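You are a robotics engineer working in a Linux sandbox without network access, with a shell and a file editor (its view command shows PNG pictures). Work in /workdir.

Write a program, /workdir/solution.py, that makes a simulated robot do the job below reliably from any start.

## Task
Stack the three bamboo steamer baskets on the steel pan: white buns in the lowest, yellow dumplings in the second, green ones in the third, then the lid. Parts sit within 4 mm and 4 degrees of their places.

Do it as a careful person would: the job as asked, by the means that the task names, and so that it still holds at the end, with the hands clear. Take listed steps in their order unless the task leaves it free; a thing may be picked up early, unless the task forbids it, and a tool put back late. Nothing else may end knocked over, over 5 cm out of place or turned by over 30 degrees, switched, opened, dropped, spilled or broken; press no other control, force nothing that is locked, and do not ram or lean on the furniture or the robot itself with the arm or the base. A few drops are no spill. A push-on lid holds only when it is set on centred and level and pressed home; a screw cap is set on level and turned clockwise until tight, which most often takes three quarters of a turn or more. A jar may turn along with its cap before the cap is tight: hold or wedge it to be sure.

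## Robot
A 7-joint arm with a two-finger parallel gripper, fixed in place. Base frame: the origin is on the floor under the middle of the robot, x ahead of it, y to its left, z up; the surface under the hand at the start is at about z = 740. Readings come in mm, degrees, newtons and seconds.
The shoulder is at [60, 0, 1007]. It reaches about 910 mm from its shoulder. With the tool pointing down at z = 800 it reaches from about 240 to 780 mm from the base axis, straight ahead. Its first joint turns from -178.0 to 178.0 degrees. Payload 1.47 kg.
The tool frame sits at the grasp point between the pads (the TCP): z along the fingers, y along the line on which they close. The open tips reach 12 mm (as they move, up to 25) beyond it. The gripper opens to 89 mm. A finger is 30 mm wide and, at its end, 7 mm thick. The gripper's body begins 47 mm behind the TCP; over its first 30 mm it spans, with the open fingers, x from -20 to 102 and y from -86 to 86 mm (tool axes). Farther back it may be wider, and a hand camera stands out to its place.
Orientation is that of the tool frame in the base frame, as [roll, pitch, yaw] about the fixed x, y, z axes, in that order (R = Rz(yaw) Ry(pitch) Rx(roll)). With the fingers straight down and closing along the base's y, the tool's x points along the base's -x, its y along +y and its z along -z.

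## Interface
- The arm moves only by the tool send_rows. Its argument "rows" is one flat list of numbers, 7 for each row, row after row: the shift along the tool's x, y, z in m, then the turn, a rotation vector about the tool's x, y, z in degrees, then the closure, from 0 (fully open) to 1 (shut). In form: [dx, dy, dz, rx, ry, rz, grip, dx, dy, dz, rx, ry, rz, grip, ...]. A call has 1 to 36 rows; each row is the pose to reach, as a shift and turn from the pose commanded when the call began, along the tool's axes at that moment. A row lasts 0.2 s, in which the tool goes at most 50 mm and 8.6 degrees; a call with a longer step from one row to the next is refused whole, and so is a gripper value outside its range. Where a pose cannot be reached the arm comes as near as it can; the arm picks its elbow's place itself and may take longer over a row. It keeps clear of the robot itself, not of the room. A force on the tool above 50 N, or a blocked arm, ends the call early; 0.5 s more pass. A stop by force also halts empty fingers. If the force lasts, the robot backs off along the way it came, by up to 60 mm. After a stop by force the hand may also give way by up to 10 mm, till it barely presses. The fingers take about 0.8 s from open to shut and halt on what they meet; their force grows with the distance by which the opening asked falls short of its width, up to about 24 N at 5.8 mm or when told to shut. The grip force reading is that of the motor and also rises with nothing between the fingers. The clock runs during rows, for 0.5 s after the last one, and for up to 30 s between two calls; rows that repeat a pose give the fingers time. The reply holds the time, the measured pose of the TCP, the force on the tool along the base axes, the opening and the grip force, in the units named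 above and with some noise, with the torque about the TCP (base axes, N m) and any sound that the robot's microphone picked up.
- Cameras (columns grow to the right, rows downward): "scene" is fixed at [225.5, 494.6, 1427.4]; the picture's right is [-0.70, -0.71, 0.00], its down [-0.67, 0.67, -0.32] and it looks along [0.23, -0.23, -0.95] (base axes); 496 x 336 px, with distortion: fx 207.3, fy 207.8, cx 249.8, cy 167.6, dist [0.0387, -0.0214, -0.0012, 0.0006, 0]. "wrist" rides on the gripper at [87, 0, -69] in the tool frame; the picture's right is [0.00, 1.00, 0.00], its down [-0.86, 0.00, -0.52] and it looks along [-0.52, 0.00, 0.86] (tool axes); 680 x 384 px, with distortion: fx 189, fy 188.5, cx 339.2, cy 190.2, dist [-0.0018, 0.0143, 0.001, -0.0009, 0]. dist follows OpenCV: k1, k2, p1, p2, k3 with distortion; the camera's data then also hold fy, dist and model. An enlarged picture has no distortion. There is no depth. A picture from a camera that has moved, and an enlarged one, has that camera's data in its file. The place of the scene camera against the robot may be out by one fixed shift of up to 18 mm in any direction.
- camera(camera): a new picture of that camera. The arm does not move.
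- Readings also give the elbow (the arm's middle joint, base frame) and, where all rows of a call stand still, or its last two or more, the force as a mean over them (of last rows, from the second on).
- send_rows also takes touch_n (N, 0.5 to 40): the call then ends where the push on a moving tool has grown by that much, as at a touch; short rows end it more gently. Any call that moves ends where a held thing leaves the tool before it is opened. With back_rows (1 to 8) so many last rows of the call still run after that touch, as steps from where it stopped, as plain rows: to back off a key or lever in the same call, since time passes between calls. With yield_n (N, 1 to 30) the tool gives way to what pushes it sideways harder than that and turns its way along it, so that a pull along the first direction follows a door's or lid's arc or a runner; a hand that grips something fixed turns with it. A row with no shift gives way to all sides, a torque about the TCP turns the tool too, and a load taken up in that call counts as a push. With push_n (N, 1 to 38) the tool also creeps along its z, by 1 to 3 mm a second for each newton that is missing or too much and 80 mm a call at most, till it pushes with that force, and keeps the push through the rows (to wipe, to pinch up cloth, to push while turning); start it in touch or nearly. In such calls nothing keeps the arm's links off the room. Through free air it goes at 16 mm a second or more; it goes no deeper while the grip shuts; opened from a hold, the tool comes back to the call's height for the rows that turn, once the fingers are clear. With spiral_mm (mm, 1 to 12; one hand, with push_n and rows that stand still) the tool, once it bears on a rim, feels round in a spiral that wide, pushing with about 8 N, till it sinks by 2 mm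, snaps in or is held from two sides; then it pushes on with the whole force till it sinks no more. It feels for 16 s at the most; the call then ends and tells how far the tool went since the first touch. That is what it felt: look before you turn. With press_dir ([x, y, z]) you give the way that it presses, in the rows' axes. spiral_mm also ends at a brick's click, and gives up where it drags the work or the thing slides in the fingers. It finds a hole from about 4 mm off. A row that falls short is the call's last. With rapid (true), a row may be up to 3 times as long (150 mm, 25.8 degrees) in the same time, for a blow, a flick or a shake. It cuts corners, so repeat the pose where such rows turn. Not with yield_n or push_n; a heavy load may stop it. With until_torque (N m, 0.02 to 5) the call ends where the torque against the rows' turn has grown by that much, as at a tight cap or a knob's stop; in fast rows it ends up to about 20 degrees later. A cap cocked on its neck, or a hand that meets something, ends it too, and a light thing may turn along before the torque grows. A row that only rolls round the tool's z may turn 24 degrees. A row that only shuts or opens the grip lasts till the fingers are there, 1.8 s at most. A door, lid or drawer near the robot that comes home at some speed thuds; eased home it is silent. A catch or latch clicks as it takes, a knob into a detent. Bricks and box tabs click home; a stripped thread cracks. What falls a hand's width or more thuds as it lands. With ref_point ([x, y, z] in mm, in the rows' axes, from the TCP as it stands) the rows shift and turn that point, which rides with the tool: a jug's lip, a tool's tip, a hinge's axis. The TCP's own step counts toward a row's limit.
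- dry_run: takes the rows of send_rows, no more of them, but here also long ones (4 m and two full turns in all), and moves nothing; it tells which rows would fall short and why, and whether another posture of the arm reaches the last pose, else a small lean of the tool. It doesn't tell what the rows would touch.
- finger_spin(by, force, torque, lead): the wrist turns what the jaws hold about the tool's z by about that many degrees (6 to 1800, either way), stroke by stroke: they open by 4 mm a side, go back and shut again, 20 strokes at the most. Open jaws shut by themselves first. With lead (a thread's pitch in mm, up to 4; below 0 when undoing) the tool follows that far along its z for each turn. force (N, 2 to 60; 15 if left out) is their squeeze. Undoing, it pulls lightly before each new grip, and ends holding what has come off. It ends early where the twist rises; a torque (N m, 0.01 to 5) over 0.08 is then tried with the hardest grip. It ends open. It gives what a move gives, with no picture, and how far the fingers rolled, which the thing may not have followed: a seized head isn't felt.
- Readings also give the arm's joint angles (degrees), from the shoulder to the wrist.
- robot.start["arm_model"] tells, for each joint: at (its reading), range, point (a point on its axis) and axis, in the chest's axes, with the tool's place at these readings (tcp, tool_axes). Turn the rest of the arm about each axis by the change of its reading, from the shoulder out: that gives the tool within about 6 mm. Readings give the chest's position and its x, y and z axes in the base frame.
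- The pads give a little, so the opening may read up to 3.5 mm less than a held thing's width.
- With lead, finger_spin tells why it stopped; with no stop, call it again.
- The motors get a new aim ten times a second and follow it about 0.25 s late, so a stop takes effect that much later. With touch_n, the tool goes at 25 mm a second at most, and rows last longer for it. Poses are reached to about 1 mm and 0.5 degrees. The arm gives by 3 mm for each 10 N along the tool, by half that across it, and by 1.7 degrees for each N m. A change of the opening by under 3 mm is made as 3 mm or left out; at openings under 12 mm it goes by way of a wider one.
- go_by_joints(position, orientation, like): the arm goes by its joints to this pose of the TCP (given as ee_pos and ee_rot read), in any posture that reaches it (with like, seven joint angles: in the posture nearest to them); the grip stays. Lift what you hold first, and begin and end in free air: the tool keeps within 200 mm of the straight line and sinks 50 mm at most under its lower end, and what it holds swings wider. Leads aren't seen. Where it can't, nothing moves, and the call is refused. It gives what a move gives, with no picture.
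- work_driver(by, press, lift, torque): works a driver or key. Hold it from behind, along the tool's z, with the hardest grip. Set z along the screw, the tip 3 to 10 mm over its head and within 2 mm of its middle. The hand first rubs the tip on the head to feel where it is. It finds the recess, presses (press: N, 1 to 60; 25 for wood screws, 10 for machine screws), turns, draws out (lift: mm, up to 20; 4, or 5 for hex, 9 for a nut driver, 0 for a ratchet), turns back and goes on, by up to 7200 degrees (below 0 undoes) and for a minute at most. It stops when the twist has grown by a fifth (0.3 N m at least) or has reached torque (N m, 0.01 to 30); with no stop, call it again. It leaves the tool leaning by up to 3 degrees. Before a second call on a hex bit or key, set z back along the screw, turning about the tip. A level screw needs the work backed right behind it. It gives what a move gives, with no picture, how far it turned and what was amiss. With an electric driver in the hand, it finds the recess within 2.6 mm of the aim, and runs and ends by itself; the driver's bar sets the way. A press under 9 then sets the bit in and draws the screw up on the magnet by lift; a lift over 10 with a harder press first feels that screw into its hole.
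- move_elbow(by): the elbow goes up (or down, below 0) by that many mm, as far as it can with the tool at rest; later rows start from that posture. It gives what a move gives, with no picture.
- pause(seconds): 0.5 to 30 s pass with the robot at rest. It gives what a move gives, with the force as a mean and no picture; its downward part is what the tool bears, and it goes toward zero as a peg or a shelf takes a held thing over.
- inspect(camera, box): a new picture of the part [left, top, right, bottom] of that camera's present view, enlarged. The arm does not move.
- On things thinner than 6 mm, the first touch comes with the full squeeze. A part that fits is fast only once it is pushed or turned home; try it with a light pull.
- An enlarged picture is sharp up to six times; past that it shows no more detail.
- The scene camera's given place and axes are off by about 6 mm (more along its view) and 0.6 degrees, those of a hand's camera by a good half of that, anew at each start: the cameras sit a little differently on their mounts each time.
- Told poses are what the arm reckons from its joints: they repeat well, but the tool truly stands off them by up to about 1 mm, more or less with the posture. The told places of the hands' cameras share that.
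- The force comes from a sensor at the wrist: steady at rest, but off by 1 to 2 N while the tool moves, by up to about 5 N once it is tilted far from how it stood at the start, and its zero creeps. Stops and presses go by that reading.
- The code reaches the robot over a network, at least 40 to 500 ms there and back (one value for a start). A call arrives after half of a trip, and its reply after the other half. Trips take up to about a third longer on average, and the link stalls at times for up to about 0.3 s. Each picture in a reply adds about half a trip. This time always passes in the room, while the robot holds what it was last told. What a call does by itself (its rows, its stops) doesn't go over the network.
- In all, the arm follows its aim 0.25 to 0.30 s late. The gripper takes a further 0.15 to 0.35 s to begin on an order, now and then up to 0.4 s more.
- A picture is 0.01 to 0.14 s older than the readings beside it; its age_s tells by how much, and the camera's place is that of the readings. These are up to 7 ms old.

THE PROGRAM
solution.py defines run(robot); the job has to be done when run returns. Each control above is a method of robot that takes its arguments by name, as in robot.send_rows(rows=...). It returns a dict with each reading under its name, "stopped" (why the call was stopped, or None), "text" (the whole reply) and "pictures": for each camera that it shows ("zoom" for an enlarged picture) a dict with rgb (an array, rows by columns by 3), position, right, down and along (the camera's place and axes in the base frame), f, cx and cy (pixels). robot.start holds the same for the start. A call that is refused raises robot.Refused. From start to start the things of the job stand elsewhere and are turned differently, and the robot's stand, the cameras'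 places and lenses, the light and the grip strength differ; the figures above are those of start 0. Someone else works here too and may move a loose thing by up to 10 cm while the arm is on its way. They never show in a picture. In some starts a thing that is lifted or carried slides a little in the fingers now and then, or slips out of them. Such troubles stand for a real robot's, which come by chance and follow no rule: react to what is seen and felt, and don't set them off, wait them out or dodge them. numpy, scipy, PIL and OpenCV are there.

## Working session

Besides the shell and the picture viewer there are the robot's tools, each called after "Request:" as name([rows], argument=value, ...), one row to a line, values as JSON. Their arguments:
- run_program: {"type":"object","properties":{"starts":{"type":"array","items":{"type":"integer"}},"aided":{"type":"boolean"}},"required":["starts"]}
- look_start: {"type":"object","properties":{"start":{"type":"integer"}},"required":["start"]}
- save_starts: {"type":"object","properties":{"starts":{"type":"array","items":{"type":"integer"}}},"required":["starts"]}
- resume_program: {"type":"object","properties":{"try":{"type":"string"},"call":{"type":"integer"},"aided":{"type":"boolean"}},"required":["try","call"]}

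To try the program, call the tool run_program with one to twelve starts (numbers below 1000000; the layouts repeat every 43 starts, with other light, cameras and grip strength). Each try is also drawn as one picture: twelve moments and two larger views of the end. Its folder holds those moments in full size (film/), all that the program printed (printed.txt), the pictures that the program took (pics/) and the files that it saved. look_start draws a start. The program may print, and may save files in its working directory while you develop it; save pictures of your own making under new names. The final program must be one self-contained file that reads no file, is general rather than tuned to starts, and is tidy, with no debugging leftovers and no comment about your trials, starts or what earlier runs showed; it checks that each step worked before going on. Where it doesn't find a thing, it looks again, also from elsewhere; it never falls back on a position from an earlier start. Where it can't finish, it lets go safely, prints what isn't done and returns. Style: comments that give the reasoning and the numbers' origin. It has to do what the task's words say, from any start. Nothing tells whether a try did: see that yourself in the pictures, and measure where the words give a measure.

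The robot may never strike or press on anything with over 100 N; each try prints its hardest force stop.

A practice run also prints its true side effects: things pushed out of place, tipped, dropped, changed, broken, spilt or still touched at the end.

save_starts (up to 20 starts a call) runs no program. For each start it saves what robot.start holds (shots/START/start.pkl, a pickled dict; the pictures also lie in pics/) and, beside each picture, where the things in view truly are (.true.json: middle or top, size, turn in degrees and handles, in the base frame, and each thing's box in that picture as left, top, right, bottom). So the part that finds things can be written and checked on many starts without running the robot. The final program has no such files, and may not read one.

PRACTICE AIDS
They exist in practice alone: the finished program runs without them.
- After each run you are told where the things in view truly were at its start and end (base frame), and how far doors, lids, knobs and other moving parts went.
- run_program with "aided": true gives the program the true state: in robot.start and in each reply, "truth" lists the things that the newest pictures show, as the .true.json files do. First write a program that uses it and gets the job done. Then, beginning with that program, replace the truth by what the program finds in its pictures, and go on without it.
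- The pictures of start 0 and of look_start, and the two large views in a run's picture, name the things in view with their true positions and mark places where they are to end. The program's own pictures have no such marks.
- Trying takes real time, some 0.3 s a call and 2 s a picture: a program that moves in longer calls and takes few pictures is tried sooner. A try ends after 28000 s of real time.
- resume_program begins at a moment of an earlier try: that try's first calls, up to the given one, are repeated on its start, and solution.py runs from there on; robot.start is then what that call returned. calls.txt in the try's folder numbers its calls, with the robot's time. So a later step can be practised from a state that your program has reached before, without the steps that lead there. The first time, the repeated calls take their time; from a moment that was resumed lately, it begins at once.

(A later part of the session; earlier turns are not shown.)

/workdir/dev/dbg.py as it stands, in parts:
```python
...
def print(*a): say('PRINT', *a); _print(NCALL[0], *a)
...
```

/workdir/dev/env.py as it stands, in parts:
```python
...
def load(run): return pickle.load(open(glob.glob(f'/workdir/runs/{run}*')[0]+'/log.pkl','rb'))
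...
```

Request:
run_program(starts=[19,23,31,32,49,50], aided=true)

```text
start 19: the program ran to its end; ended at 939 s after 547 calls; force stops 0; side effects: none; picture: runs/061_start19/film.png
truly, at the start (base frame, mm): steel steamer pan middle [454.0, 419.0, 767.0], turned -7.0 degrees; bamboo basket middle [442.0, 164.0, 768.0], turned -39.0 degrees; pork bun middle [227.0, 675.0, 759.0], turned -39.0 degrees; pork bun middle [336.0, 616.0, 759.0], turned -27.0 degrees; pork bun middle [261.0, 608.0, 759.0], turned -15.0 degrees; bamboo basket middle [582.0, 282.0, 768.0], turned -25.0 degrees; open dumpling middle [189.0, 605.0, 760.0], turned -39.0 degrees; open dumpling middle [298.0, 546.0, 760.0], turned -27.0 degrees; open dumpling middle [156.0, 549.0, 760.0], turned -15.0 degrees; open dumpling middle [225.0, 543.0, 760.0], turned -3.0 degrees; bamboo basket middle [606.0, 40.0, 768.0], turned 29.0 degrees; crescent dumpling middle [255.0, 482.0, 758.0], turned -39.0 degrees; crescent dumpling middle [139.0, 479.0, 758.0], turned -27.0 degrees; crescent dumpling middle [212.0, 435.0, 758.0], turned -15.0 degrees; woven steamer lid middle [308.0, 310.0, 766.0], turned 138.0 degrees; blue dim sum tray middle [231.0, 553.0, 746.0], turned -29.0 degrees
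truly, at the end (base frame, mm): steel steamer pan middle [461.0, 424.0, 767.0], turned -8.0 degrees; bamboo basket middle [442.0, 164.0, 768.0], turned -39.0 degrees; pork bun middle [435.0, 448.0, 812.0], turned -49.0 degrees; pork bun middle [466.0, 390.0, 812.0], turned -136.0 degrees; pork bun middle [417.0, 405.0, 816.0], turned -30.0 degrees; bamboo basket middle [460.0, 426.0, 814.0], turned -8.0 degrees; open dumpling middle [189.0, 605.0, 760.0], turned -39.0 degrees; open dumpling middle [298.0, 546.0, 760.0], turned -27.0 degrees; open dumpling middle [156.0, 549.0, 760.0], turned -15.0 degrees; open dumpling middle [225.0, 543.0, 760.0], turned -3.0 degrees; bamboo basket middle [606.0, 40.0, 768.0], turned 29.0 degrees; crescent dumpling middle [255.0, 482.0, 758.0], turned -39.0 degrees; crescent dumpling middle [139.0, 479.0, 758.0], turned -27.0 degrees; crescent dumpling middle [212.0, 435.0, 758.0], turned -15.0 degrees; woven steamer lid middle [308.0, 310.0, 766.0], turned 138.0 degrees; dim sum leaflet middle [618.0, 616.0, 873.0], turned -45.0 degrees
165 white bun: dropped on purpose; trying again
221 Standing a white bun on a free spot first.
251 white bun: the fingers met something on the way down; trying again
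268 white bun: the fingers met something on the way down; trying again
283 white bun: the fingers met something on the way down; trying again
299 white bun: the fingers met something on the way down; trying again
315 white bun: the fingers met something on the way down; trying again
330 white bun: the fingers met something on the way down; trying again
349 white bun: the fingers met something on the way down; trying again
512 white bun: the fingers did not close on it; trying again
535 white bun: the fingers met something on the way down; trying again
546 Stopped: the white bun does not get into its place. Not done: white bun, basket, yellow dumpling, basket, green dumpling, lid.
calls 547 pics 109 real 624 cpu 88

start 23: the program ran to its end; ended at 1260 s after 636 calls; force stops 0; side effects: none; picture: runs/061_start23/film.png
truly, at the start (base frame, mm): steel steamer pan middle [454.0, 348.0, 767.0], turned -7.0 degrees; bamboo basket middle [457.0, 84.0, 768.0], turned -47.0 degrees; pork bun middle [234.0, 548.0, 759.0], turned -47.0 degrees; pork bun middle [334.0, 474.0, 759.0], turned -35.0 degrees; pork bun middle [258.0, 476.0, 759.0], turned -23.0 degrees; bamboo basket middle [592.0, 217.0, 768.0], turned -20.0 degrees; open dumpling middle [186.0, 484.0, 760.0], turned -47.0 degrees; open dumpling middle [286.0, 410.0, 760.0], turned -35.0 degrees; open dumpling middle [146.0, 433.0, 760.0], turned -23.0 degrees; open dumpling middle [214.0, 417.0, 760.0], turned -11.0 degrees; bamboo basket middle [631.0, -28.0, 768.0], turned 17.0 degrees; crescent dumpling middle [235.0, 353.0, 758.0], turned -47.0 degrees; crescent dumpling middle [120.0, 366.0, 758.0], turned -35.0 degrees; crescent dumpling middle [186.0, 312.0, 758.0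], turned -23.0 degrees; woven steamer lid middle [337.0, 206.0, 766.0], turned 133.0 degrees; blue dim sum tray middle [221.0, 427.0, 746.0], turned -37.0 degrees
truly, at the end (base frame, mm): steel steamer pan middle [454.0, 348.0, 767.0], turned -7.0 degrees; bamboo basket middle [455.0, 342.0, 912.0], turned -9.0 degrees; pork bun middle [452.0, 314.0, 812.0], turned 111.0 degrees; pork bun middle [429.0, 366.0, 812.0], turned 98.0 degrees; pork bun middle [486.0, 359.0, 812.0], turned -40.0 degrees; bamboo basket middle [455.0, 346.0, 814.0], turned -7.0 degrees; open dumpling middle [424.0, 336.0, 862.0], turned 1.0 degrees; open dumpling middle [464.0, 314.0, 862.0], turned -29.0 degrees; open dumpling middle [486.0, 352.0, 862.0], turned -148.0 degrees; open dumpling middle [447.0, 376.0, 862.0], turned 179.0 degrees; bamboo basket middle [455.0, 344.0, 863.0], turned 173.0 degrees; crescent dumpling middle [454.0, 300.0, 909.0], turned 4.0 degrees; crescent dumpling middle [229.0, 434.0, 753.0], turned -51.0 degrees; crescent dumpling middle [186.0, 312.0, 758.0], turned -23.0 degrees; woven steamer lid middle [337.0, 206.0, 766.0], turned 133.0 degrees; dim sum leaflet middle [618.0, 527.0, 873.0], turned -47.0 degrees
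125 white bun: dropped on purpose; trying again
173 Standing a white bun on a free spot first.
206 Standing a white bun on a free spot first.
254 Standing a white bun on a free spot first.
323 yellow dumpling: dropped on purpose; trying again
353 Standing a yellow dumpling on a free spot first.
511 green dumpling: dropped on purpose; trying again
538 Standing a green dumpling on a free spot first.
559 green dumpling: the fingers met something on the way down; trying again
567 green dumpling: the fingers met something on the way down; trying again
575 green dumpling: the fingers met something on the way down; trying again
583 green dumpling: the fingers met something on the way down; trying again
591 green dumpling: the fingers met something on the way down; trying again
599 green dumpling: the fingers met something on the way down; trying again
607 green dumpling: the fingers met something on the way down; trying again
615 green dumpling: the fingers met something on the way down; trying again
623 green dumpling: the fingers met something on the way down; trying again
631 green dumpling: the fingers met something on the way down; trying again
635 Stopped: the green dumpling does not get into its place. Not done: green dumpling, lid.
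calls 636 pics 153 real 667 cpu 67

start 31: the program ran to its end; ended at 1154 s after 582 calls; force stops 0; side effects: none; picture: runs/061_start31/film.png
truly, at the start (base frame, mm): steel steamer pan middle [419.0, 383.0, 767.0], turned -7.0 degrees; bamboo basket middle [427.0, 108.0, 768.0], turned -53.0 degrees; pork bun middle [166.0, 652.0, 759.0], turned -34.0 degrees; pork bun middle [279.0, 602.0, 759.0], turned -22.0 degrees; pork bun middle [205.0, 587.0, 759.0], turned -10.0 degrees; bamboo basket middle [549.0, 249.0, 768.0], turned -26.0 degrees; open dumpling middle [133.0, 579.0, 760.0], turned -34.0 degrees; open dumpling middle [247.0, 528.0, 760.0], turned -22.0 degrees; open dumpling middle [105.0, 520.0, 760.0], turned -10.0 degrees; open dumpling middle [175.0, 520.0, 760.0], turned 2.0 degrees; bamboo basket middle [645.0, 95.0, 768.0], turned -45.0 degrees; crescent dumpling middle [209.0, 462.0, 758.0], turned -34.0 degrees; crescent dumpling middle [95.0, 449.0, 758.0], turned -22.0 degrees; crescent dumpling middle [171.0, 411.0, 758.0], turned -10.0 degrees; woven steamer lid middle [271.0, 276.0, 766.0], turned 136.0 degrees; red gift box right front ear middle [-117.0, 614.0, 741.0], turned to -0.0 degrees (shut 90.0, open 0.0)
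truly, at the end (base frame, mm): steel steamer pan middle [419.0, 383.0, 767.0], turned -7.0 degrees; bamboo basket middle [419.0, 385.0, 912.0], turned -8.0 degrees; bamboo basket middle [419.0, 384.0, 863.0], turned -6.0 degrees; bamboo basket middle [417.0, 383.0, 814.0], turned -7.0 degrees; woven steamer lid middle [419.0, 384.0, 959.0], turned 173.0 degrees; dim sum leaflet middle [566.0, 573.0, 873.0], turned -44.0 degrees; blue dim sum tray middle [180.0, 530.0, 746.0], turned -24.0 degrees
truly, parts that move: red gift box right front ear turns from 90 (shut) to 0 (open) degrees: -0 at the start, -0 to -0 on the way, -0 at the end
140 white bun: stopped in row 21: the held thing left the tool; the commanded pose is now the measured one; trying again
204 yellow dumpling: dropped on purpose; trying again
350 green dumpling: dropped on purpose; trying again
366 green dumpling: stopped in row 3: the held thing left the tool; the commanded pose is now the measured one; trying again
367 Putting it back: it is not in the fingers
388 Standing a green dumpling on a free spot first.
389 green dumpling: stopped in row 3: the held thing left the tool; the commanded pose is now the measured one; trying again
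415 Standing a green dumpling on a free spot first.
416 green dumpling: stopped in row 3: the held thing left the tool; the commanded pose is now the measured one; trying again
443 Standing a green dumpling on a free spot first.
444 green dumpling: stopped in row 12: the held thing left the tool; the commanded pose is now the measured one; trying again
445 Putting it back: it is not in the fingers
467 Standing a green dumpling on a free spot first.
497 Standing a green dumpling on a free spot first.
582 Done: the steamer is stacked and closed.
calls 582 pics 157 real 560 cpu 56

start 32: the program ran to its end; ended at 1592 s after 786 calls; force stops 0; side effects: none; picture: runs/061_start32/film.png
truly, at the start (base frame, mm): steel steamer pan middle [348.0, 454.0, 767.0], turned -7.0 degrees; bamboo basket middle [352.0, 185.0, 768.0], turned -47.0 degrees; pork bun middle [139.0, 674.0, 759.0], turned -54.0 degrees; pork bun middle [228.0, 588.0, 759.0], turned -42.0 degrees; pork bun middle [154.0, 600.0, 759.0], turned -30.0 degrees; bamboo basket middle [486.0, 323.0, 768.0], turned -20.0 degrees; open dumpling middle [84.0, 617.0, 760.0], turned -54.0 degrees; open dumpling middle [172.0, 531.0, 760.0], turned -42.0 degrees; open dumpling middle [37.0, 572.0, 760.0], turned -30.0 degrees; open dumpling middle [102.0, 547.0, 760.0], turned -18.0 degrees; bamboo basket middle [590.0, 155.0, 768.0], turned 136.0 degrees; crescent dumpling middle [114.0, 481.0, 758.0], turned -54.0 degrees; crescent dumpling middle [2.0, 509.0, 758.0], turned -42.0 degrees; crescent dumpling middle [60.0, 447.0, 758.0], turned -30.0 degrees; woven steamer lid middle [215.0, 305.0, 766.0], turned 134.0 degrees; blue dim sum tray middle [110.0, 556.0, 746.0],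 turned -44.0 degrees
truly, at the end (base frame, mm): steel steamer pan middle [348.0, 454.0, 767.0], turned -7.0 degrees; bamboo basket middle [348.0, 455.0, 912.0], turned -8.0 degrees; pork bun middle [323.0, 474.0, 812.0], turned -48.0 degrees; pork bun middle [344.0, 422.0, 812.0], turned -95.0 degrees; pork bun middle [378.0, 466.0, 812.0], turned 78.0 degrees; bamboo basket middle [348.0, 454.0, 863.0], turned -6.0 degrees; open dumpling middle [318.0, 446.0, 862.0], turned -159.0 degrees; open dumpling middle [378.0, 463.0, 862.0], turned 108.0 degrees; open dumpling middle [357.0, 423.0, 862.0], turned 140.0 degrees; open dumpling middle [340.0, 484.0, 862.0], turned 167.0 degrees; bamboo basket middle [348.0, 454.0, 814.0], turned 173.0 degrees; crescent dumpling middle [136.0, 529.0, 753.0], turned -11.0 degrees; crescent dumpling middle [380.0, 469.0, 909.0], turned 113.0 degrees; crescent dumpling middle [60.0, 447.0, 758.0], turned -30.0 degrees; woven steamer lid middle [215.0, 305.0, 766.0], turned 134.0 degrees; dim sum leaflet middle [528.0, 630.0, 873.0], turned -42.0 degrees
139 white bun: dropped on purpose; trying again
204 yellow dumpling: dropped on purpose; trying again
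228 Standing a yellow dumpling on a free spot first.
261 Standing a yellow dumpling on a free spot first.
287 Standing a yellow dumpling on a free spot first.
321 Standing a yellow dumpling on a free spot first.
475 green dumpling: dropped on purpose; trying again
496 Standing a green dumpling on a free spot first.
524 Standing a green dumpling on a free spot first.
551 Standing a green dumpling on a free spot first.
579 Standing a green dumpling on a free spot first.
580 green dumpling: stopped in row 1: the held thing left the tool; the commanded pose is now the measured one; trying again
605 Standing a green dumpling on a free spot first.
632 Standing a green dumpling on a free spot first.
633 green dumpling: stopped in row 1: the held thing left the tool; the commanded pose is now the measured one; trying again
658 Standing a green dumpling on a free spot first.
685 Standing a green dumpling on a free spot first.
686 green dumpling: stopped in row 1: the held thing left the tool; the commanded pose is now the measured one; trying again
711 Standing a green dumpling on a free spot first.
738 Standing a green dumpling on a free spot first.
765 Standing a green dumpling on a free spot first.
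785 Stopped: the green dumpling does not get into its place. Not done: green dumpling, lid.
calls 786 pics 208 real 767 cpu 95

start 49: the program ran to its end; ended at 1413 s after 615 calls; force stops 1, the hardest at 71 N; side effects: none; picture: runs/061_start49/film.png
truly, at the start (base frame, mm): steel steamer pan middle [560.0, 454.0, 767.0], turned -7.0 degrees; bamboo basket middle [561.0, 190.0, 768.0], turned -43.0 degrees; pork bun middle [360.0, 666.0, 759.0], turned -60.0 degrees; pork bun middle [439.0, 570.0, 759.0], turned -48.0 degrees; pork bun middle [366.0, 591.0, 759.0], turned -36.0 degrees; bamboo basket middle [701.0, 328.0, 768.0], turned -25.0 degrees; open dumpling middle [298.0, 615.0, 760.0], turned -60.0 degrees; open dumpling middle [377.0, 519.0, 760.0], turned -48.0 degrees; open dumpling middle [247.0, 575.0, 760.0], turned -36.0 degrees; open dumpling middle [309.0, 543.0, 760.0], turned -24.0 degrees; bamboo basket middle [756.0, 125.0, 768.0], turned -141.0 degrees; crescent dumpling middle [314.0, 476.0, 758.0], turned -60.0 degrees; crescent dumpling middle [206.0, 516.0, 758.0], turned -48.0 degrees; crescent dumpling middle [257.0, 448.0, 758.0], turned -36.0 degrees; woven steamer lid middle [450.0, 307.0, 766.0], turned 138.0 degrees; blue dim sum tray middle [318.0, 551.0, 746.0], turned -50.0 degrees
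truly, at the end (base frame, mm): steel steamer pan middle [560.0, 454.0, 767.0], turned -7.0 degrees; bamboo basket middle [564.0, 458.0, 912.0], turned -6.0 degrees; bamboo basket middle [562.0, 454.0, 814.0], turned -6.0 degrees; bamboo basket middle [564.0, 456.0, 863.0], turned -7.0 degrees; woven steamer lid middle [565.0, 458.0, 959.0], turned 173.0 degrees; dim sum leaflet middle [727.0, 625.0, 873.0], turned -48.0 degrees; blue dim sum tray middle [318.0, 551.0, 746.0], turned -50.0 degrees
107 white bun: it is no longer where it was; trying again
145 white bun: stopped in row 8: the held thing left the tool; the commanded pose is now the measured one; trying again
203 white bun: dropped on purpose; trying again
276 yellow dumpling: dropped on purpose; trying again
298 Standing a yellow dumpling on a free spot first.
326 Standing a yellow dumpling on a free spot first.
362 Standing a yellow dumpling on a free spot first.
389 Standing a yellow dumpling on a free spot first.
548 green dumpling: stopped in row 32: the force on the tool passed its limit at 71 N (the readings are from after the stop); the commanded pose is now the measured one; trying again
550 Putting it back: the hand did not get there
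615 Done: the steamer is stacked and closed.
calls 615 pics 151 real 660 cpu 57

start 50: the program ran to its end; ended at 1230 s after 589 calls; force stops 0; side effects: none; picture: runs/061_start50/film.png
truly, at the start (base frame, mm): steel steamer pan middle [489.0, 313.0, 767.0], turned -7.0 degrees; bamboo basket middle [512.0, 76.0, 768.0], turned -44.0 degrees; pork bun middle [265.0, 547.0, 759.0], turned -55.0 degrees; pork bun middle [353.0, 460.0, 759.0], turned -43.0 degrees; pork bun middle [279.0, 473.0, 759.0], turned -31.0 degrees; bamboo basket middle [663.0, 175.0, 768.0], turned -144.0 degrees; open dumpling middle [209.0, 491.0, 760.0], turned -55.0 degrees; open dumpling middle [296.0, 403.0, 760.0], turned -43.0 degrees; open dumpling middle [161.0, 446.0, 760.0], turned -31.0 degrees; open dumpling middle [226.0, 421.0, 760.0], turned -19.0 degrees; bamboo basket middle [655.0, -70.0, 768.0], turned -42.0 degrees; crescent dumpling middle [238.0, 354.0, 758.0], turned -55.0 degrees; crescent dumpling middle [126.0, 384.0, 758.0], turned -43.0 degrees; crescent dumpling middle [184.0, 321.0, 758.0], turned -31.0 degrees; woven steamer lid middle [313.0, 223.0, 766.0], turned 134.0 degrees; blue dim sum tray middle [235.0, 429.0, 746.0], turned -45.0 degrees
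truly, at the end (base frame, mm): steel steamer pan middle [489.0, 313.0, 767.0], turned -7.0 degrees; bamboo basket middle [490.0, 312.0, 912.0], turned -8.0 degrees; bamboo basket middle [489.0, 313.0, 814.0], turned 172.0 degrees; bamboo basket middle [490.0, 312.0, 863.0], turned -7.0 degrees; woven steamer lid middle [490.0, 312.0, 959.0], turned 173.0 degrees; dim sum leaflet middle [741.0, 399.0, 873.0], turned -47.0 degrees; blue dim sum tray middle [235.0, 429.0, 746.0], turned -45.0 degrees
148 white bun: dropped on purpose; trying again
229 yellow dumpling: dropped on purpose; trying again
262 Standing a yellow dumpling on a free spot first.
301 Standing a yellow dumpling on a free spot first.
465 green dumpling: dropped on purpose; trying again
484 Standing a green dumpling on a free spot first.
511 Standing a green dumpling on a free spot first.
589 Done: the steamer is stacked and closed.
calls 589 pics 150 real 585 cpu 59
```

```bash
cd /workdir && cat dev/tr.sh; sh dev/tr.sh 061_start49 500 575
```

```text
# tr.sh RUN from to
awk -v a=$2 -v b=$3 '/^[0-9]/{p=($1>=a && $1<=b)} p && !/review|scan|miss |offset|STOP stopped in row 2: the held/' runs/$1/trace.txt | sed 's/array//; s/  */ /g' | cut -c1-150
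501 down short -1.0 touch [0.9, 0.3, 1.2] [495.7 462.2 937.5 82.9 -0. -0.3] tw 36 st 586 xy 0.2
509 fetch cres [314. 476.9 744. -59.6] err [-0. 0.9 0. ] yaw 0.4 tilt 0.0/0
509 grip cost 9.0 
513 down short 0.1 [0.8, 0.0, 0.3] [315. 475.9 771.2 119.5 0.2 0.1] tw 58 st 464 xy 0.3
526 pinch True asked 26.6 26.9 0.3
526 took cres [315. 476. 771.4 119.6 0.2 0.1] tw 58 st 464 gap 26.9 F 0.3 width 28.0
528 hold 26.9 0.4 err [-0.3 -0.6 -0.2] yaw -0.2 tilt 11.3/11
531 down short -0.1 [0.8, 0.2, 0.3] [536.5 470. 926.9 52.8 5.8 10. ] tw 8 st 598 xy 0.6
537 fetch cres [204.8 516.2 744. -50.9] err [-0.2 0.2 0. ] yaw 0.1 tilt 0.0/0
537 grip cost 12.0 
541 down short -0.2 [0.7, 0.0, 0.5] [204.7 516.2 770.9 -51.3 -0.1 0.1] tw -126 st 460 xy 0.4
547 pinch True asked 26.9 26.9 0.8
547 took cres [204.7 516.3 771.1 -51.3 -0.1 0.1] tw -126 st 460 gap 26.9 F 0.8 width 28.0
547 DROP green dumpling counter [440. 462.6 740. ]
548 STOP stopped in row 32: the force on the tool passed its limit at 71 N (the readings are from after the stop); the commanded pose is now the measu
548 PRINT green dumpling: stopped in row 32: the force on the tool passed its limit at 71 N (the readings are from after the stop); the commanded pose
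549 hold 26.9 0.5 err [-0.5 -0.9 -1.5] yaw 0.6 tilt 46.7/48
550 PRINT Putting it back: the hand did not get there
551 NEW crescent dumpling [201.0, 517.0, 758.0] yaw -50.0 tilt 0
556 fetch cres [200.8 517.2 744. -48.8] err [-0.2 0.2 0. ] yaw 1.2 tilt 0.0/0
556 grip cost 24.1 
560 down short 0.1 [0.9, 0.1, 0.8] [201.8 518.3 771.6 -49.4 0.1 -4. ] tw -124 st 476 xy 0.5
566 pinch True asked 26.9 27.7 0.5
566 took cres [201.8 518.3 771.7 -49.4 0.1 -3.9] tw -124 st 476 gap 27.7 F 0.5 width 28.0
569 hold 27.7 0.1 err [ 0.7 -0.2 -0.1] yaw 0.7 tilt 10.1/10
572 down short -0.2 [0.7, 0.2, 0.5] [590.7 468.2 925. 112.7 -0.2 -13.9] tw 71 st 595 xy 0.5
```

```bash
cd /workdir && sh dev/tr.sh 061_start19 160 300
```

```text
162 pinch True asked 40.6 40.3 1.5
162 took bun [260. 609.9 771.1 120. -4.9 -0.5] tw 48 st 579 gap 40.3 F 1.5 width 44.0
162 DROP white bun basket [438.6 421.8 843. ]
164 NEW pork bun [413.0, 399.0, 819.0] yaw -27.0 tilt 82
165 PRINT white bun: dropped on purpose; trying again
169 HOME [86.9, -17.6, 3.0, 120.2, 1.0, 77.3, -90.5] [57.0, 389.0, 1056.2]
179 examine [411.8 403.3 812.5] (([412. , 399.4, 818.1]), 'err [-1. 0.4 -0.9] yaw 0.0 tilt 87.1/82')
179 grip cost 100.7 BLOCKED
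182 down short 0.2 [0.2, -0.4, 0.5] [417.2 397. 835. 115.4 40. -0.1] tw 67 st 419 xy 0.2
198 NEW pork bun [414.0, 401.0, 819.0] yaw -27.0 tilt 87
221 pinch True asked 39.1 39.6 2.7
221 took bun [416.2 396.5 835.5 115.2 40. 0.5] tw 67 st 420 gap 39.6 F 2.7 width 41.3
221 PRINT Standing a white bun on a free spot first.
224 down short -0.2 [0.6, -0.3, 0.6] [278.4 579.7 778.6 -49.6 -34.9 0.2] tw -119 st 490 xy 0.4
224 release tilt 46 err [-162.1 150.9 -42.2] yaw 0.0 tilt 45.8/0
237 examine [421.5 692.3 755.5] None
247 examine [417.8 402.8 812.5] (([416.1, 399.3, 817.1]), 'err [ 0.1 -0.7 0.1] yaw 0.0 tilt 106.5/113')
247 grip cost 121.7 BLOCKED
251 down short 31.5 touch [1.6, -1.3, 0.8] [413.1 396.7 868.9 46.3 39.9 0.2] tw -2 st 314 xy 0.5
251 PRINT white bun: the fingers met something on the way down; trying again
254 HOME [87.2, -17.6, 2.8, 120.3, 0.8, 77.2, -90.5] [56.8, 389.0, 1056.1]
264 examine [416.7 401.8 812.5] (([416.1, 399.4, 817. ]), 'err [ 0.1 -0.6 -0. ] yaw 0.0 tilt 107.3/113')
264 grip cost 136.2 BLOCKED
268 down short 41.9 touch [1.9, -0.9, 0.5] [404.6 398.6 869.3 16.3 39.8 -0.2] tw -33 st 337 xy 0.1
268 PRINT white bun: the fingers met something on the way down; trying again
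279 examine [416.7 403.1 812.5] (([416.1, 399.3, 817. ]), 'err [ 0.1 -0.7 -0. ] yaw 0.0 tilt 106.4/113')
279 grip cost 126.0 BLOCKED
283 down short 36.0 touch [0.9, -0.7, 0.3] [408.5 391.8 868.5 46.2 29.8 -0. ] tw -2 st 338 xy 0.3
283 PRINT white bun: the fingers met something on the way down; trying again
294 examine [418. 402.7 812.5] (([416.6, 398.9, 817.5]), 'err [-0.4 -0.1 0.5] yaw 0.0 tilt 106.9/114')
294 grip cost 130.6 BLOCKED
299 down short 28.1 touch [2.0, 0.1, 0.3] [ 416.2 402.3 867.1 -164.4 -30. -0.3] tw 147 st 371 xy 1.4
299 PRINT white bun: the fingers met something on the way down; trying again
```

```bash
cd /workdir && sh dev/tr.sh 061_start32 475 785 | grep -v "down short\|pinch\|STOP"
```

```text
475 PRINT green dumpling: dropped on purpose; trying again
488 examine [128.6 463.7 754. ] (([130.7, 458.9, 752.7]), 'err [ 0.7 -1.1 -0.3] yaw 0.1 tilt 118.9/119')
488 fetch cres [ 123.5 468.7 759.4 -144.9] err [ 0.7 -1.1 -0.3] yaw 0.1 tilt 118.9/119
488 grip cost 21.8 
496 took cres [121.6 472.1 773.3 -54.9 0.2 0.1] tw -137 st 401 gap 48.8 F 1.4 width 50.5
496 PRINT Standing a green dumpling on a free spot first.
499 release tilt 79 err [-1.3 -1.1 0.4] yaw 0.8 tilt 78.6/79
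500 NEW crescent dumpling [134.0, 523.0, 753.0] yaw -8.0 tilt 119
503 HOME [62.4, 1.8, 7.8, 94.5, 0.0, 83.6, -109.7] [224.8, 458.2, 1090.9]
514 examine [131.7 520.3 754. ] (([133.5, 522.4, 752.8]), 'err [-0.5 -0.6 -0.2] yaw -0.0 tilt 118.9/119')
516 fetch cres [131.9 510.2 759.6 -8. ] err [-0.5 -0.6 -0.2] yaw -0.0 tilt 118.9/119
516 grip cost 13.7 
524 took cres [132.8 516.3 773.6 82.2 -30. -0. ] tw 0 st 579 gap 49.3 F 1.1 width 50.4
524 PRINT Standing a green dumpling on a free spot first.
526 release tilt 49 err [ 0.7 -0.8 -0.4] yaw -0.7 tilt 49.0/49
527 NEW crescent dumpling [132.0, 534.0, 753.0] yaw -8.0 tilt 119
530 HOME [64.8, 2.0, 5.6, 94.3, -0.2, 83.8, -109.8] [224.8, 458.8, 1090.5]
541 examine [131.5 530.8 754. ] (([131.7, 533.9, 752.8]), 'err [-0.3 -0.1 -0.2] yaw 0.3 tilt 118.6/119')
543 fetch cres [130.2 521.7 759.5 -7.7] err [-0.3 -0.1 -0.2] yaw 0.3 tilt 118.6/119
543 grip cost 14.7 
551 took cres [131.6 530.7 772.3 82.2 -20.1 0.1] tw -0 st 549 gap 49.3 F 0.5 width 50.4
551 PRINT Standing a green dumpling on a free spot first.
553 release tilt 59 err [ 0.8 -0.8 -0.2] yaw -1.2 tilt 58.6/59
554 NEW crescent dumpling [112.0, 529.0, 753.0] yaw -5.0 tilt 119
558 HOME [47.3, 1.9, 23.3, 94.5, -0.5, 83.7, -109.4] [224.5, 458.2, 1091.4]
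569 examine [109.1 526.3 754. ] (([111.5, 529. , 752.9]), 'err [-0.5 0. -0.1] yaw -0.1 tilt 118.3/119')
571 fetch cres [110.7 516.7 759.5 -5.1] err [-0.5 0. -0.1] yaw -0.1 tilt 118.3/119
571 grip cost 13.6 
579 took cres [111.4 523.1 774.2 84.9 -30. 0.1] tw 1 st 584 gap 49.3 F 0.5 width 50.5
579 PRINT Standing a green dumpling on a free spot first.
580 PRINT green dumpling: stopped in row 1: the held thing left the tool; the commanded pose is now the measured one; trying again
581 hold 49.3 0.9 err [-0.6 -0.1 -0.6] yaw -0.3 tilt 118.4/119
597 examine [111.2 527.2 754. ] (([112.6, 528.7, 752.8]), 'err [-0.4 -0.3 -0.2] yaw -0.5 tilt 119.1/119')
597 fetch cres [111.7 516.5 759.6 -5.5] err [-0.4 -0.3 -0.2] yaw -0.5 tilt 119.1/119
597 grip cost 17.3 
605 took cres [112.1 521.8 773.4 84.3 -10.2 -0. ] tw 0 st 494 gap 49.3 F 1.0 width 50.5
605 PRINT Standing a green dumpling on a free spot first.
607 release tilt 69 err [ 0.4 -0.7 0.3] yaw -1.0 tilt 69.0/68
608 NEW crescent dumpling [130.0, 530.0, 753.0] yaw -4.0 tilt 119
611 HOME [44.3, 2.4, 26.7, 94.1, -1.0, 84.0, -109.1] [224.5, 458.9, 1090.7]
622 examine [130.5 526.6 754. ] (([130.3, 529.5, 752.9]), 'err [ 0.3 -0.5 -0.1] yaw 0.2 tilt 118.4/119')
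624 fetch cres [129.7 517.2 759.5 -3.8] err [ 0.3 -0.5 -0.1] yaw 0.2 tilt 118.4/119
624 grip cost 17.1 
632 took cres [130.1 522.8 773.5 86.4 -10. -0.2] tw 4 st 496 gap 49.3 F 0.7 width 50.5
632 PRINT Standing a green dumpling on a free spot first.
633 PRINT green dumpling: stopped in row 1: the held thing left the tool; the commanded pose is now the measured one; trying again
634 hold 49.3 0.8 err [-0.5 -1.1 -1.4] yaw 0.3 tilt 118.4/119
650 examine [127.9 528.4 754. ] (([130.9, 530.1, 752.6]), 'err [-0.1 -0.9 -0.4] yaw -0.1 tilt 119.1/119')
650 fetch cres [130.3 517.9 759.4 -4.1] err [-0.1 -0.9 -0.4] yaw -0.1 tilt 119.1/119
650 grip cost 21.2 
658 took cres [130. 514.5 773.7 86. 0.1 -0.1] tw 4 st 443 gap 49.3 F 0.7 width 50.5
658 PRINT Standing a green dumpling on a free spot first.
660 release tilt 79 err [ 0.1 -1.1 -0. ] yaw -0.4 tilt 79.2/79
661 NEW crescent dumpling [130.0, 524.0, 753.0] yaw -7.0 tilt 119
664 HOME [43.7, 2.4, 27.3, 94.1, -1.2, 84.0, -108.7] [224.9, 458.7, 1090.7]
675 examine [129.1 520.9 754. ] (([130.2, 523.7, 752.9]), 'err [ 0.2 -0.3 -0.1] yaw 0.1 tilt 119.4/119')
677 fetch cres [129. 511.6 759.8 -6.9] err [ 0.2 -0.3 -0.1] yaw 0.1 tilt 119.4/119
677 grip cost 21.8 
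685 took cres [129.7 517.2 774.2 83. -30.2 -0.3] tw 1 st 581 gap 49.3 F 1.1 width 50.5
685 PRINT Standing a green dumpling on a free spot first.
686 PRINT green dumpling: stopped in row 1: the held thing left the tool; the commanded pose is now the measured one; trying again
687 hold 49.3 1.2 err [-0. -0.3 -1.6] yaw 0.0 tilt 119.6/119
703 examine [129.1 521.9 754. ] (([131.4, 523.3, 752.9]), 'err [ 0.4 -0.7 -0.1] yaw 0.0 tilt 118.5/119')
703 fetch cres [130.2 511.1 759.5 -7. ] err [ 0.4 -0.7 -0.1] yaw 0.0 tilt 118.5/119
703 grip cost 22.1 
711 took cres [129.7 509.9 773.6 83. 9.9 0.2] tw 1 st 397 gap 49.3 F 1.1 width 50.5
711 PRINT Standing a green dumpling on a free spot first.
713 release tilt 88 err [-0.2 -0.9 0.3] yaw -0.8 tilt 88.2/88
717 HOME [55.1, 2.0, 15.6, 94.3, -0.7, 83.8, -109.3] [224.3, 458.6, 1091.0]
728 examine [129.5 519.8 754. ] (([131.7, 522.2, 753. ]), 'err [-0.3 -0.8 -0. ] yaw -0.3 tilt 118.6/119')
730 fetch cres [130.2 510. 759.7 -8.3] err [-0.3 -0.8 -0. ] yaw -0.3 tilt 118.6/119
730 grip cost 18.6 
738 took cres [129.7 509.5 774.4 81.8 -10.1 0.1] tw -0 st 483 gap 49.3 F 0.5 width 50.5
738 PRINT Standing a green dumpling on a free spot first.
740 release tilt 68 err [-0.3 -0.4 0.2] yaw 0.8 tilt 68.5/69
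744 HOME [45.2, 2.1, 25.6, 94.4, -0.9, 83.6, -109.0] [224.6, 458.9, 1090.8]
755 examine [128.9 525.7 754. ] (([128.5, 528.5, 753.1]), 'err [-0.5 -0.5 0.1] yaw -0.1 tilt 118.4/119')
757 fetch cres [128.7 516.1 759.8 -0.1] err [-0.5 -0.5 0.1] yaw -0.1 tilt 118.4/119
757 grip cost 16.0 
765 took cres [128.5 519.1 775.2 90. -20. 0.2] tw 8 st 537 gap 49.6 F 0.8 width 50.5
765 PRINT Standing a green dumpling on a free spot first.
767 release tilt 58 err [ 0.5 -0.6 -0. ] yaw 0.0 tilt 58.3/59
768 NEW crescent dumpling [136.0, 529.0, 753.0] yaw -11.0 tilt 119
772 HOME [68.2, 2.3, 2.1, 93.9, 0.0, 84.1, -109.6] [224.7, 459.0, 1090.8]
783 examine [132.8 527. 754. ] (([135.6, 529. , 752.9]), 'err [-0.4 -0. -0.1] yaw -0.0 tilt 118.7/119')
785 PRINT Stopped: the green dumpling does not get into its place. Not done: green dumpling, lid.
```

```bash
cd /workdir && sh dev/tr.sh 061_start32 204 350 | grep -v "down short\|pinch\|STOP";  sh dev/tr.sh 061_start49 276 420 | grep -v "down short\|pinch\|STOP"; sh dev/tr.sh 061_start23 125 290 | grep -v "down short\|pinch\|STOP"
```

```text
204 PRINT yellow dumpling: dropped on purpose; trying again
207 HOME [59.1, 2.0, 11.4, 94.1, -0.4, 83.9, -109.6] [225.0, 458.5, 1091.5]
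219 examine [237.9 437.4 756. ] (([238.7, 438.2, 756.1]), 'err [-0.3 -0.8 0.1] yaw 0.0 tilt 94.0/90')
219 fetch open [236.2 453.9 757.2 8.4] err [-0.3 -0.8 0.1] yaw 0.0 tilt 94.0/90
219 grip cost 40.0 
228 took open [ 235.8 438.1 771.4 -171. -29.9 0.2] tw 121 st 349 gap 31.7 F 0.7 width 32.4
228 PRINT Standing a yellow dumpling on a free spot first.
231 release tilt 93 err [-1.9 -0.4 1. ] yaw 0.0 tilt 93.0/89
244 examine [129. 594. 756.] (([129.1, 594.2, 760.6]), 'err [ 0.1 -0.8 0.6] yaw 0.0 tilt 92.2/90')
246 fetch open [135.4 579.5 761.2 23.1] err [ 0.1 -0.8 0.6] yaw 0.0 tilt 92.2/90
246 grip cost 10.9 
261 took open [126.5 598.8 774.9 -67. 19.9 -0. ] tw -151 st 605 gap 31.7 F 0.3 width 33.0
261 PRINT Standing a yellow dumpling on a free spot first.
263 release tilt 42 err [ 2.1 0.7 -0.2] yaw 0.0 tilt 42.1/47
264 NEW open dumpling [113.0, 588.0, 760.0] yaw 114.0 tilt 90
276 examine [112.1 588.1 756. ] (([113.2, 588.1, 761. ]), 'err [0.2 0.1 1. ] yaw 0.0 tilt 90.5/90')
278 fetch open [127.8 594.5 761.2 -66.4] err [0.2 0.1 1. ] yaw 0.0 tilt 90.5/90
278 grip cost 18.7 
287 took open [ 118.4 590.2 775.9 -156.4 -0. -0.1] tw 119 st 517 gap 32.0 F 0.5 width 32.9
287 PRINT Standing a yellow dumpling on a free spot first.
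289 release tilt 51 err [0.1 0.3 0.4] yaw 0.0 tilt 50.7/50
302 examine [-35.7 425.8 756. ] None
310 examine [115.3 588.8 756. ] (([116.5, 588.6, 761. ]), 'err [ 0.5 -0.4 1. ] yaw 0.0 tilt 90.5/90')
312 fetch open [131.2 595. 761.2 -66. ] err [ 0.5 -0.4 1. ] yaw 0.0 tilt 90.5/90
312 grip cost 13.5 
321 took open [ 117.2 589.2 777.3 -156.5 -19.9 -0.1] tw 119 st 480 gap 31.7 F 0.3 width 33.0
321 PRINT Standing a yellow dumpling on a free spot first.
323 release tilt 31 err [0.6 0.3 0.1] yaw 0.0 tilt 30.8/30
324 NEW open dumpling [141.0, 601.0, 760.0] yaw -170.0 tilt 0
332 fetch open [141.1 600.6 744. 0. ] err [ 0.1 -0.4 0. ] yaw 0.0 tilt 0.0/0
332 grip cost 0.1 
342 took open [139.9 600.6 779.7 14.8 -0. -0.1] tw -68 st 531 gap 32.3 F 0.8 width 33.0
344 hold 32.3 0.4 err [-1.1 -0.5 -0.6] yaw 0.0 tilt 0.2/0
276 PRINT yellow dumpling: dropped on purpose; trying again
280 HOME [47.3, -2.4, 18.9, 103.4, 0.9, 79.0, -114.0] [244.8, 429.3, 1064.7]
290 examine [556.6 425.9 862. ] (([556. , 426.2, 862.1]), 'err [-0. -0.8 0.1] yaw 0.0 tilt 91.3/90')
290 grip cost 15.1 
298 took open [556.2 426.5 879.8 52.2 0.1 0.1] tw 12 st 590 gap 31.9 F 0.1 width 32.9
298 PRINT Standing a yellow dumpling on a free spot first.
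301 release tilt 56 err [-0.2 0.1 -0.4] yaw 0.0 tilt 56.1/55
302 NEW open dumpling [272.0, 514.0, 760.0] yaw 99.0 tilt 90
314 examine [271.8 513.5 756. ] (([272.6, 513.7, 760. ]), 'err [ 0.6 -0.3 -0. ] yaw 0.0 tilt 92.9/90')
316 fetch open [256.8 511.3 760.8 99.5] err [ 0.6 -0.3 -0. ] yaw 0.0 tilt 92.9/90
316 grip cost 9.0 
326 took open [ 274.7 514.2 775.3 -171.2 29.9 -0.1] tw 121 st 558 gap 31.9 F 0.3 width 32.9
326 PRINT Standing a yellow dumpling on a free spot first.
329 release tilt 28 err [4.8 4.2 1.3] yaw 0.0 tilt 27.8/48
330 NEW open dumpling [243.0, 497.0, 760.0] yaw -53.0 tilt 90
343 examine [282.9 312. 756. ] None
351 examine [242.9 497. 756. ] (([243.8, 496.2, 760.2]), 'err [ 0.8 -0.8 0.2] yaw 0.0 tilt 92.8/90')
353 fetch open [256.7 505.6 761. -53.2] err [ 0.8 -0.8 0.2] yaw 0.0 tilt 92.8/90
353 grip cost 25.9 
362 took open [ 254.2 504.5 777.8 -143.8 20.1 -0. ] tw 147 st 542 gap 31.9 F 0.8 width 33.0
362 PRINT Standing a yellow dumpling on a free spot first.
364 release tilt 83 err [-0.1 0.2 -0.1] yaw 0.0 tilt 82.8/82
365 NEW open dumpling [256.0, 511.0, 760.0] yaw -81.0 tilt 90
377 examine [255.8 510.4 756. ] (([256.6, 510.5, 760. ]), 'err [ 0.6 -0.5 -0. ] yaw 0.0 tilt 93.5/90')
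379 fetch open [272.4 513. 761. 99.1] err [ 0.6 -0.5 -0. ] yaw 0.0 tilt 93.5/90
379 grip cost 5.9 
389 took open [ 246.7 509.2 774.6 -171.2 -35.1 -0.2] tw 119 st 415 gap 32.5 F 0.6 width 33.0
389 PRINT Standing a yellow dumpling on a free spot first.
392 release tilt 18 err [-3.9 -2.8 0.1] yaw 0.0 tilt 18.5/25
393 NEW open dumpling [255.0, 508.0, 760.0] yaw 105.0 tilt 0
401 fetch open [376.7 519.2 744. 0. ] err [-0.3 0.2 0. ] yaw 0.0 tilt 0.0/0
401 grip cost 0.1 
411 took open [378.1 518.4 779.6 105. 0.1 0.3] tw 47 st 533 gap 31.9 F 1.0 width 33.0
413 hold 31.9 1.3 err [ 0.6 -0.4 0.3] yaw 0.0 tilt 0.4/1
125 PRINT white bun: dropped on purpose; trying again
129 HOME [55.9, -25.4, -2.9, 126.7, -1.5, 78.9, -126.5] [273.7, 274.9, 1056.0]
139 examine [487.3 366.2 812.5] (([490.4, 364. , 812. ]), 'err [ 0.4 -1. -1. ] yaw 0.0 tilt 140.8/148')
139 grip cost 55.6 
142 NEW pork bun [491.0, 365.0, 813.0] yaw -87.0 tilt 143
173 took bun [473.6 359.7 829.5 23.9 30.2 0.3] tw -17 st 363 gap 40.3 F 0.7 width 42.8
173 PRINT Standing a white bun on a free spot first.
175 release tilt 128 err [-166.9 100. -48. ] yaw 0.0 tilt 128.0/0
181 NEW pork bun [496.0, 366.0, 814.0] yaw -84.0 tilt 127
188 examine [479.7 433.5 755.5] None
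198 examine [490.7 365.8 812.5] (([495.3, 364.6, 813.7]), 'err [ 0.3 -1.4 -0.3] yaw 0.0 tilt 118.3/125')
198 grip cost 50.6 
206 took bun [481.7 359.9 830.3 27.5 19.9 0.1] tw -13 st 402 gap 41.0 F 0.9 width 43.1
206 PRINT Standing a white bun on a free spot first.
208 release tilt 101 err [ 0.1 -1.1 -1.2] yaw 0.0 tilt 100.8/107
209 NEW pork bun [264.0, 503.0, 761.0] yaw 9.0 tilt 125
222 examine [261.5 506.8 755.5] (([264.7, 501.9, 760.9]), 'err [ 0.7 -1.1 -0.1] yaw 0.0 tilt 119.1/125')
224 fetch bun [260.7 514.8 768.4 2.5] err [ 0.7 -1.1 -0.1] yaw 0.0 tilt 119.1/125
224 grip cost 13.6 
254 took bun [265.8 499.5 774.9 107.7 30. -0.2] tw 40 st 382 gap 41.0 F 0.2 width 44.0
254 PRINT Standing a white bun on a free spot first.
257 release tilt 54 err [-0.1 0.8 1. ] yaw 0.0 tilt 54.1/60
258 NEW pork bun [275.0, 449.0, 759.0] yaw -128.0 tilt 0
266 fetch bun [274.6 448.5 744. 0. ] err [-0.4 -0.5 0.5] yaw 0.0 tilt 0.0/0
266 grip cost 6.4 
276 took bun [274.9 451.2 771.3 105.1 -5.2 0.1] tw 41 st 442 gap 42.6 F 0.2 width 44.0
278 hold 42.6 0.8 err [-0.3 -0.5 0.3] yaw 0.0 tilt 5.2/5
290 fetch basket [631.2 -28.1 740. 17.2] err [ 0.2 -0.1 0.5] yaw 0.2 tilt 0.0/0
290 grip cost 0.5 
```

```bash
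cd /workdir && grep -n -B2 "^LEANS" dev/src_v2*/d_plan.py | cut -c1-220; grep -h "force on the tool passed" runs/0[3-6]*/printed.txt | cut -c1-120; grep -l "force on the tool passed" runs/0[3-6]*/printed.txt
```

```text
dev/src_v27/d_plan.py-56-
dev/src_v27/d_plan.py-57-
dev/src_v27/d_plan.py:58:LEANS = np.arange(-30, 31, 10)    # beyond these the camera would come too near the floor, or the forearm the stack
224 yellow dumpling: stopped in row 30: the force on the tool passed its limit at 70 N (the readings are from after the 
548 green dumpling: stopped in row 32: the force on the tool passed its limit at 71 N (the readings are from after the s
runs/053_start32/printed.txt
runs/061_start49/printed.txt
```

```bash
cd /workdir && python3 - <<'E'
import pickle,numpy as np
s=pickle.load(open('shots/0/start.pkl','rb'))
np.set_printoptions(precision=2,suppress=True)
m=s['arm_model']
for k,v in m.items(): print(k, np.array(v) if not isinstance(v,str) else v)
E
cat dev/env.py; cat dev/show.py
```

```text
at [  65.66  -15.91  -30.57  115.88   -8.21   78.19 -142.2 ]
range [[-175.  175.]
 [-116.  118.]
 [-175.  175.]
 [  -3.  181.]
 [-175.  175.]
 [ -95.  178.]
 [-175.  175.]]
point [[ 60.    0.    0. ]
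 [ 60.    0.    0. ]
 [ 26.9 -73.2 281.8]
 [ 69.1 -44.6 294.2]
 [353.3 161.6 298.2]
 [353.3 161.6 298.2]
 [413.2 208.  201. ]]
axis [[ 0.    0.    1.  ]
 [-0.91  0.41  0.  ]
 [-0.11 -0.25  0.96]
 [-0.58  0.8   0.14]
 [ 0.77  0.6  -0.21]
 [-0.61  0.79 -0.  ]
 [-0.   -0.   -1.  ]]
slides [False False False False False False False]
tcp [412.9 207.7  51.2]
tool_axes [[-1.  0.  0.]
 [ 0.  1. -0.]
 [-0. -0. -1.]]
import sys,time,pickle,glob
exec(''.join(open(f'/workdir/src/{n}.py').read() for n in ('a_base','b_vision','c_arm','d_plan','e_job')))
np.set_printoptions(precision=1,suppress=True,linewidth=200)
NAMES = {PAN: 'pan', BASKET: 'basket', LID: 'lid', BUN: 'bun', YELLOW: 'open', GREEN: 'cres', TRAY: 'tray'}
KINDS={v:k for k,v in NAMES.items()}
def load(run): return pickle.load(open(glob.glob(f'/workdir/runs/{run}*')[0]+'/log.pkl','rb'))
def mkview(e,held=False):
    v=View(e['pic'],(e['hand'] if e.get('rigid') else camera_pose(e['pic']))@e['mount'],e['cast'])
    for low, high in finger_boxes(e['gap']) + BODY_BOXES[:1]: v.hide(moved(e['hand'], np.column_stack(every(*zip(low, high)))))
    if held and e['held']: v.hide(moved(e['hand']@e['held'][1],envelope(KINDS[e['held'][0]])))
    return v
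def montage(ims,cols,name='/workdir/dev/z.png',w=680,h=385):
    ims=[cv2.resize(im,(w,h),interpolation=cv2.INTER_AREA) for im in ims]
    while len(ims)%cols: ims.append(0*ims[0])
    cv2.imwrite(name,np.vstack([np.hstack(ims[i:i+cols]) for i in range(0,len(ims),cols)])[...,::-1])
# usage: show.py RUN COLS call...
exec(open('/workdir/dev/env.py').read())
L=load(sys.argv[1]); want=[int(a) for a in sys.argv[3:]]; ims=[]
for e in L:
    if e['call'] in want:
        im=e['pic']['rgb'].copy(); v=mkview(e,True)
        c,_=cv2.findContours((v.clear<.5).astype(np.uint8),cv2.RETR_LIST,cv2.CHAIN_APPROX_SIMPLE); cv2.drawContours(im,c,-1,(0,255,255),1)
        cv2.putText(im,f"{e['call']} {e['who'][-2:]}",(5,20),0,.6,(255,0,0),2); ims.append(im)
cols=int(sys.argv[2]); montage(ims,cols,w=min(680,1400//cols),h=min(680,1400//cols)*385//680)
```

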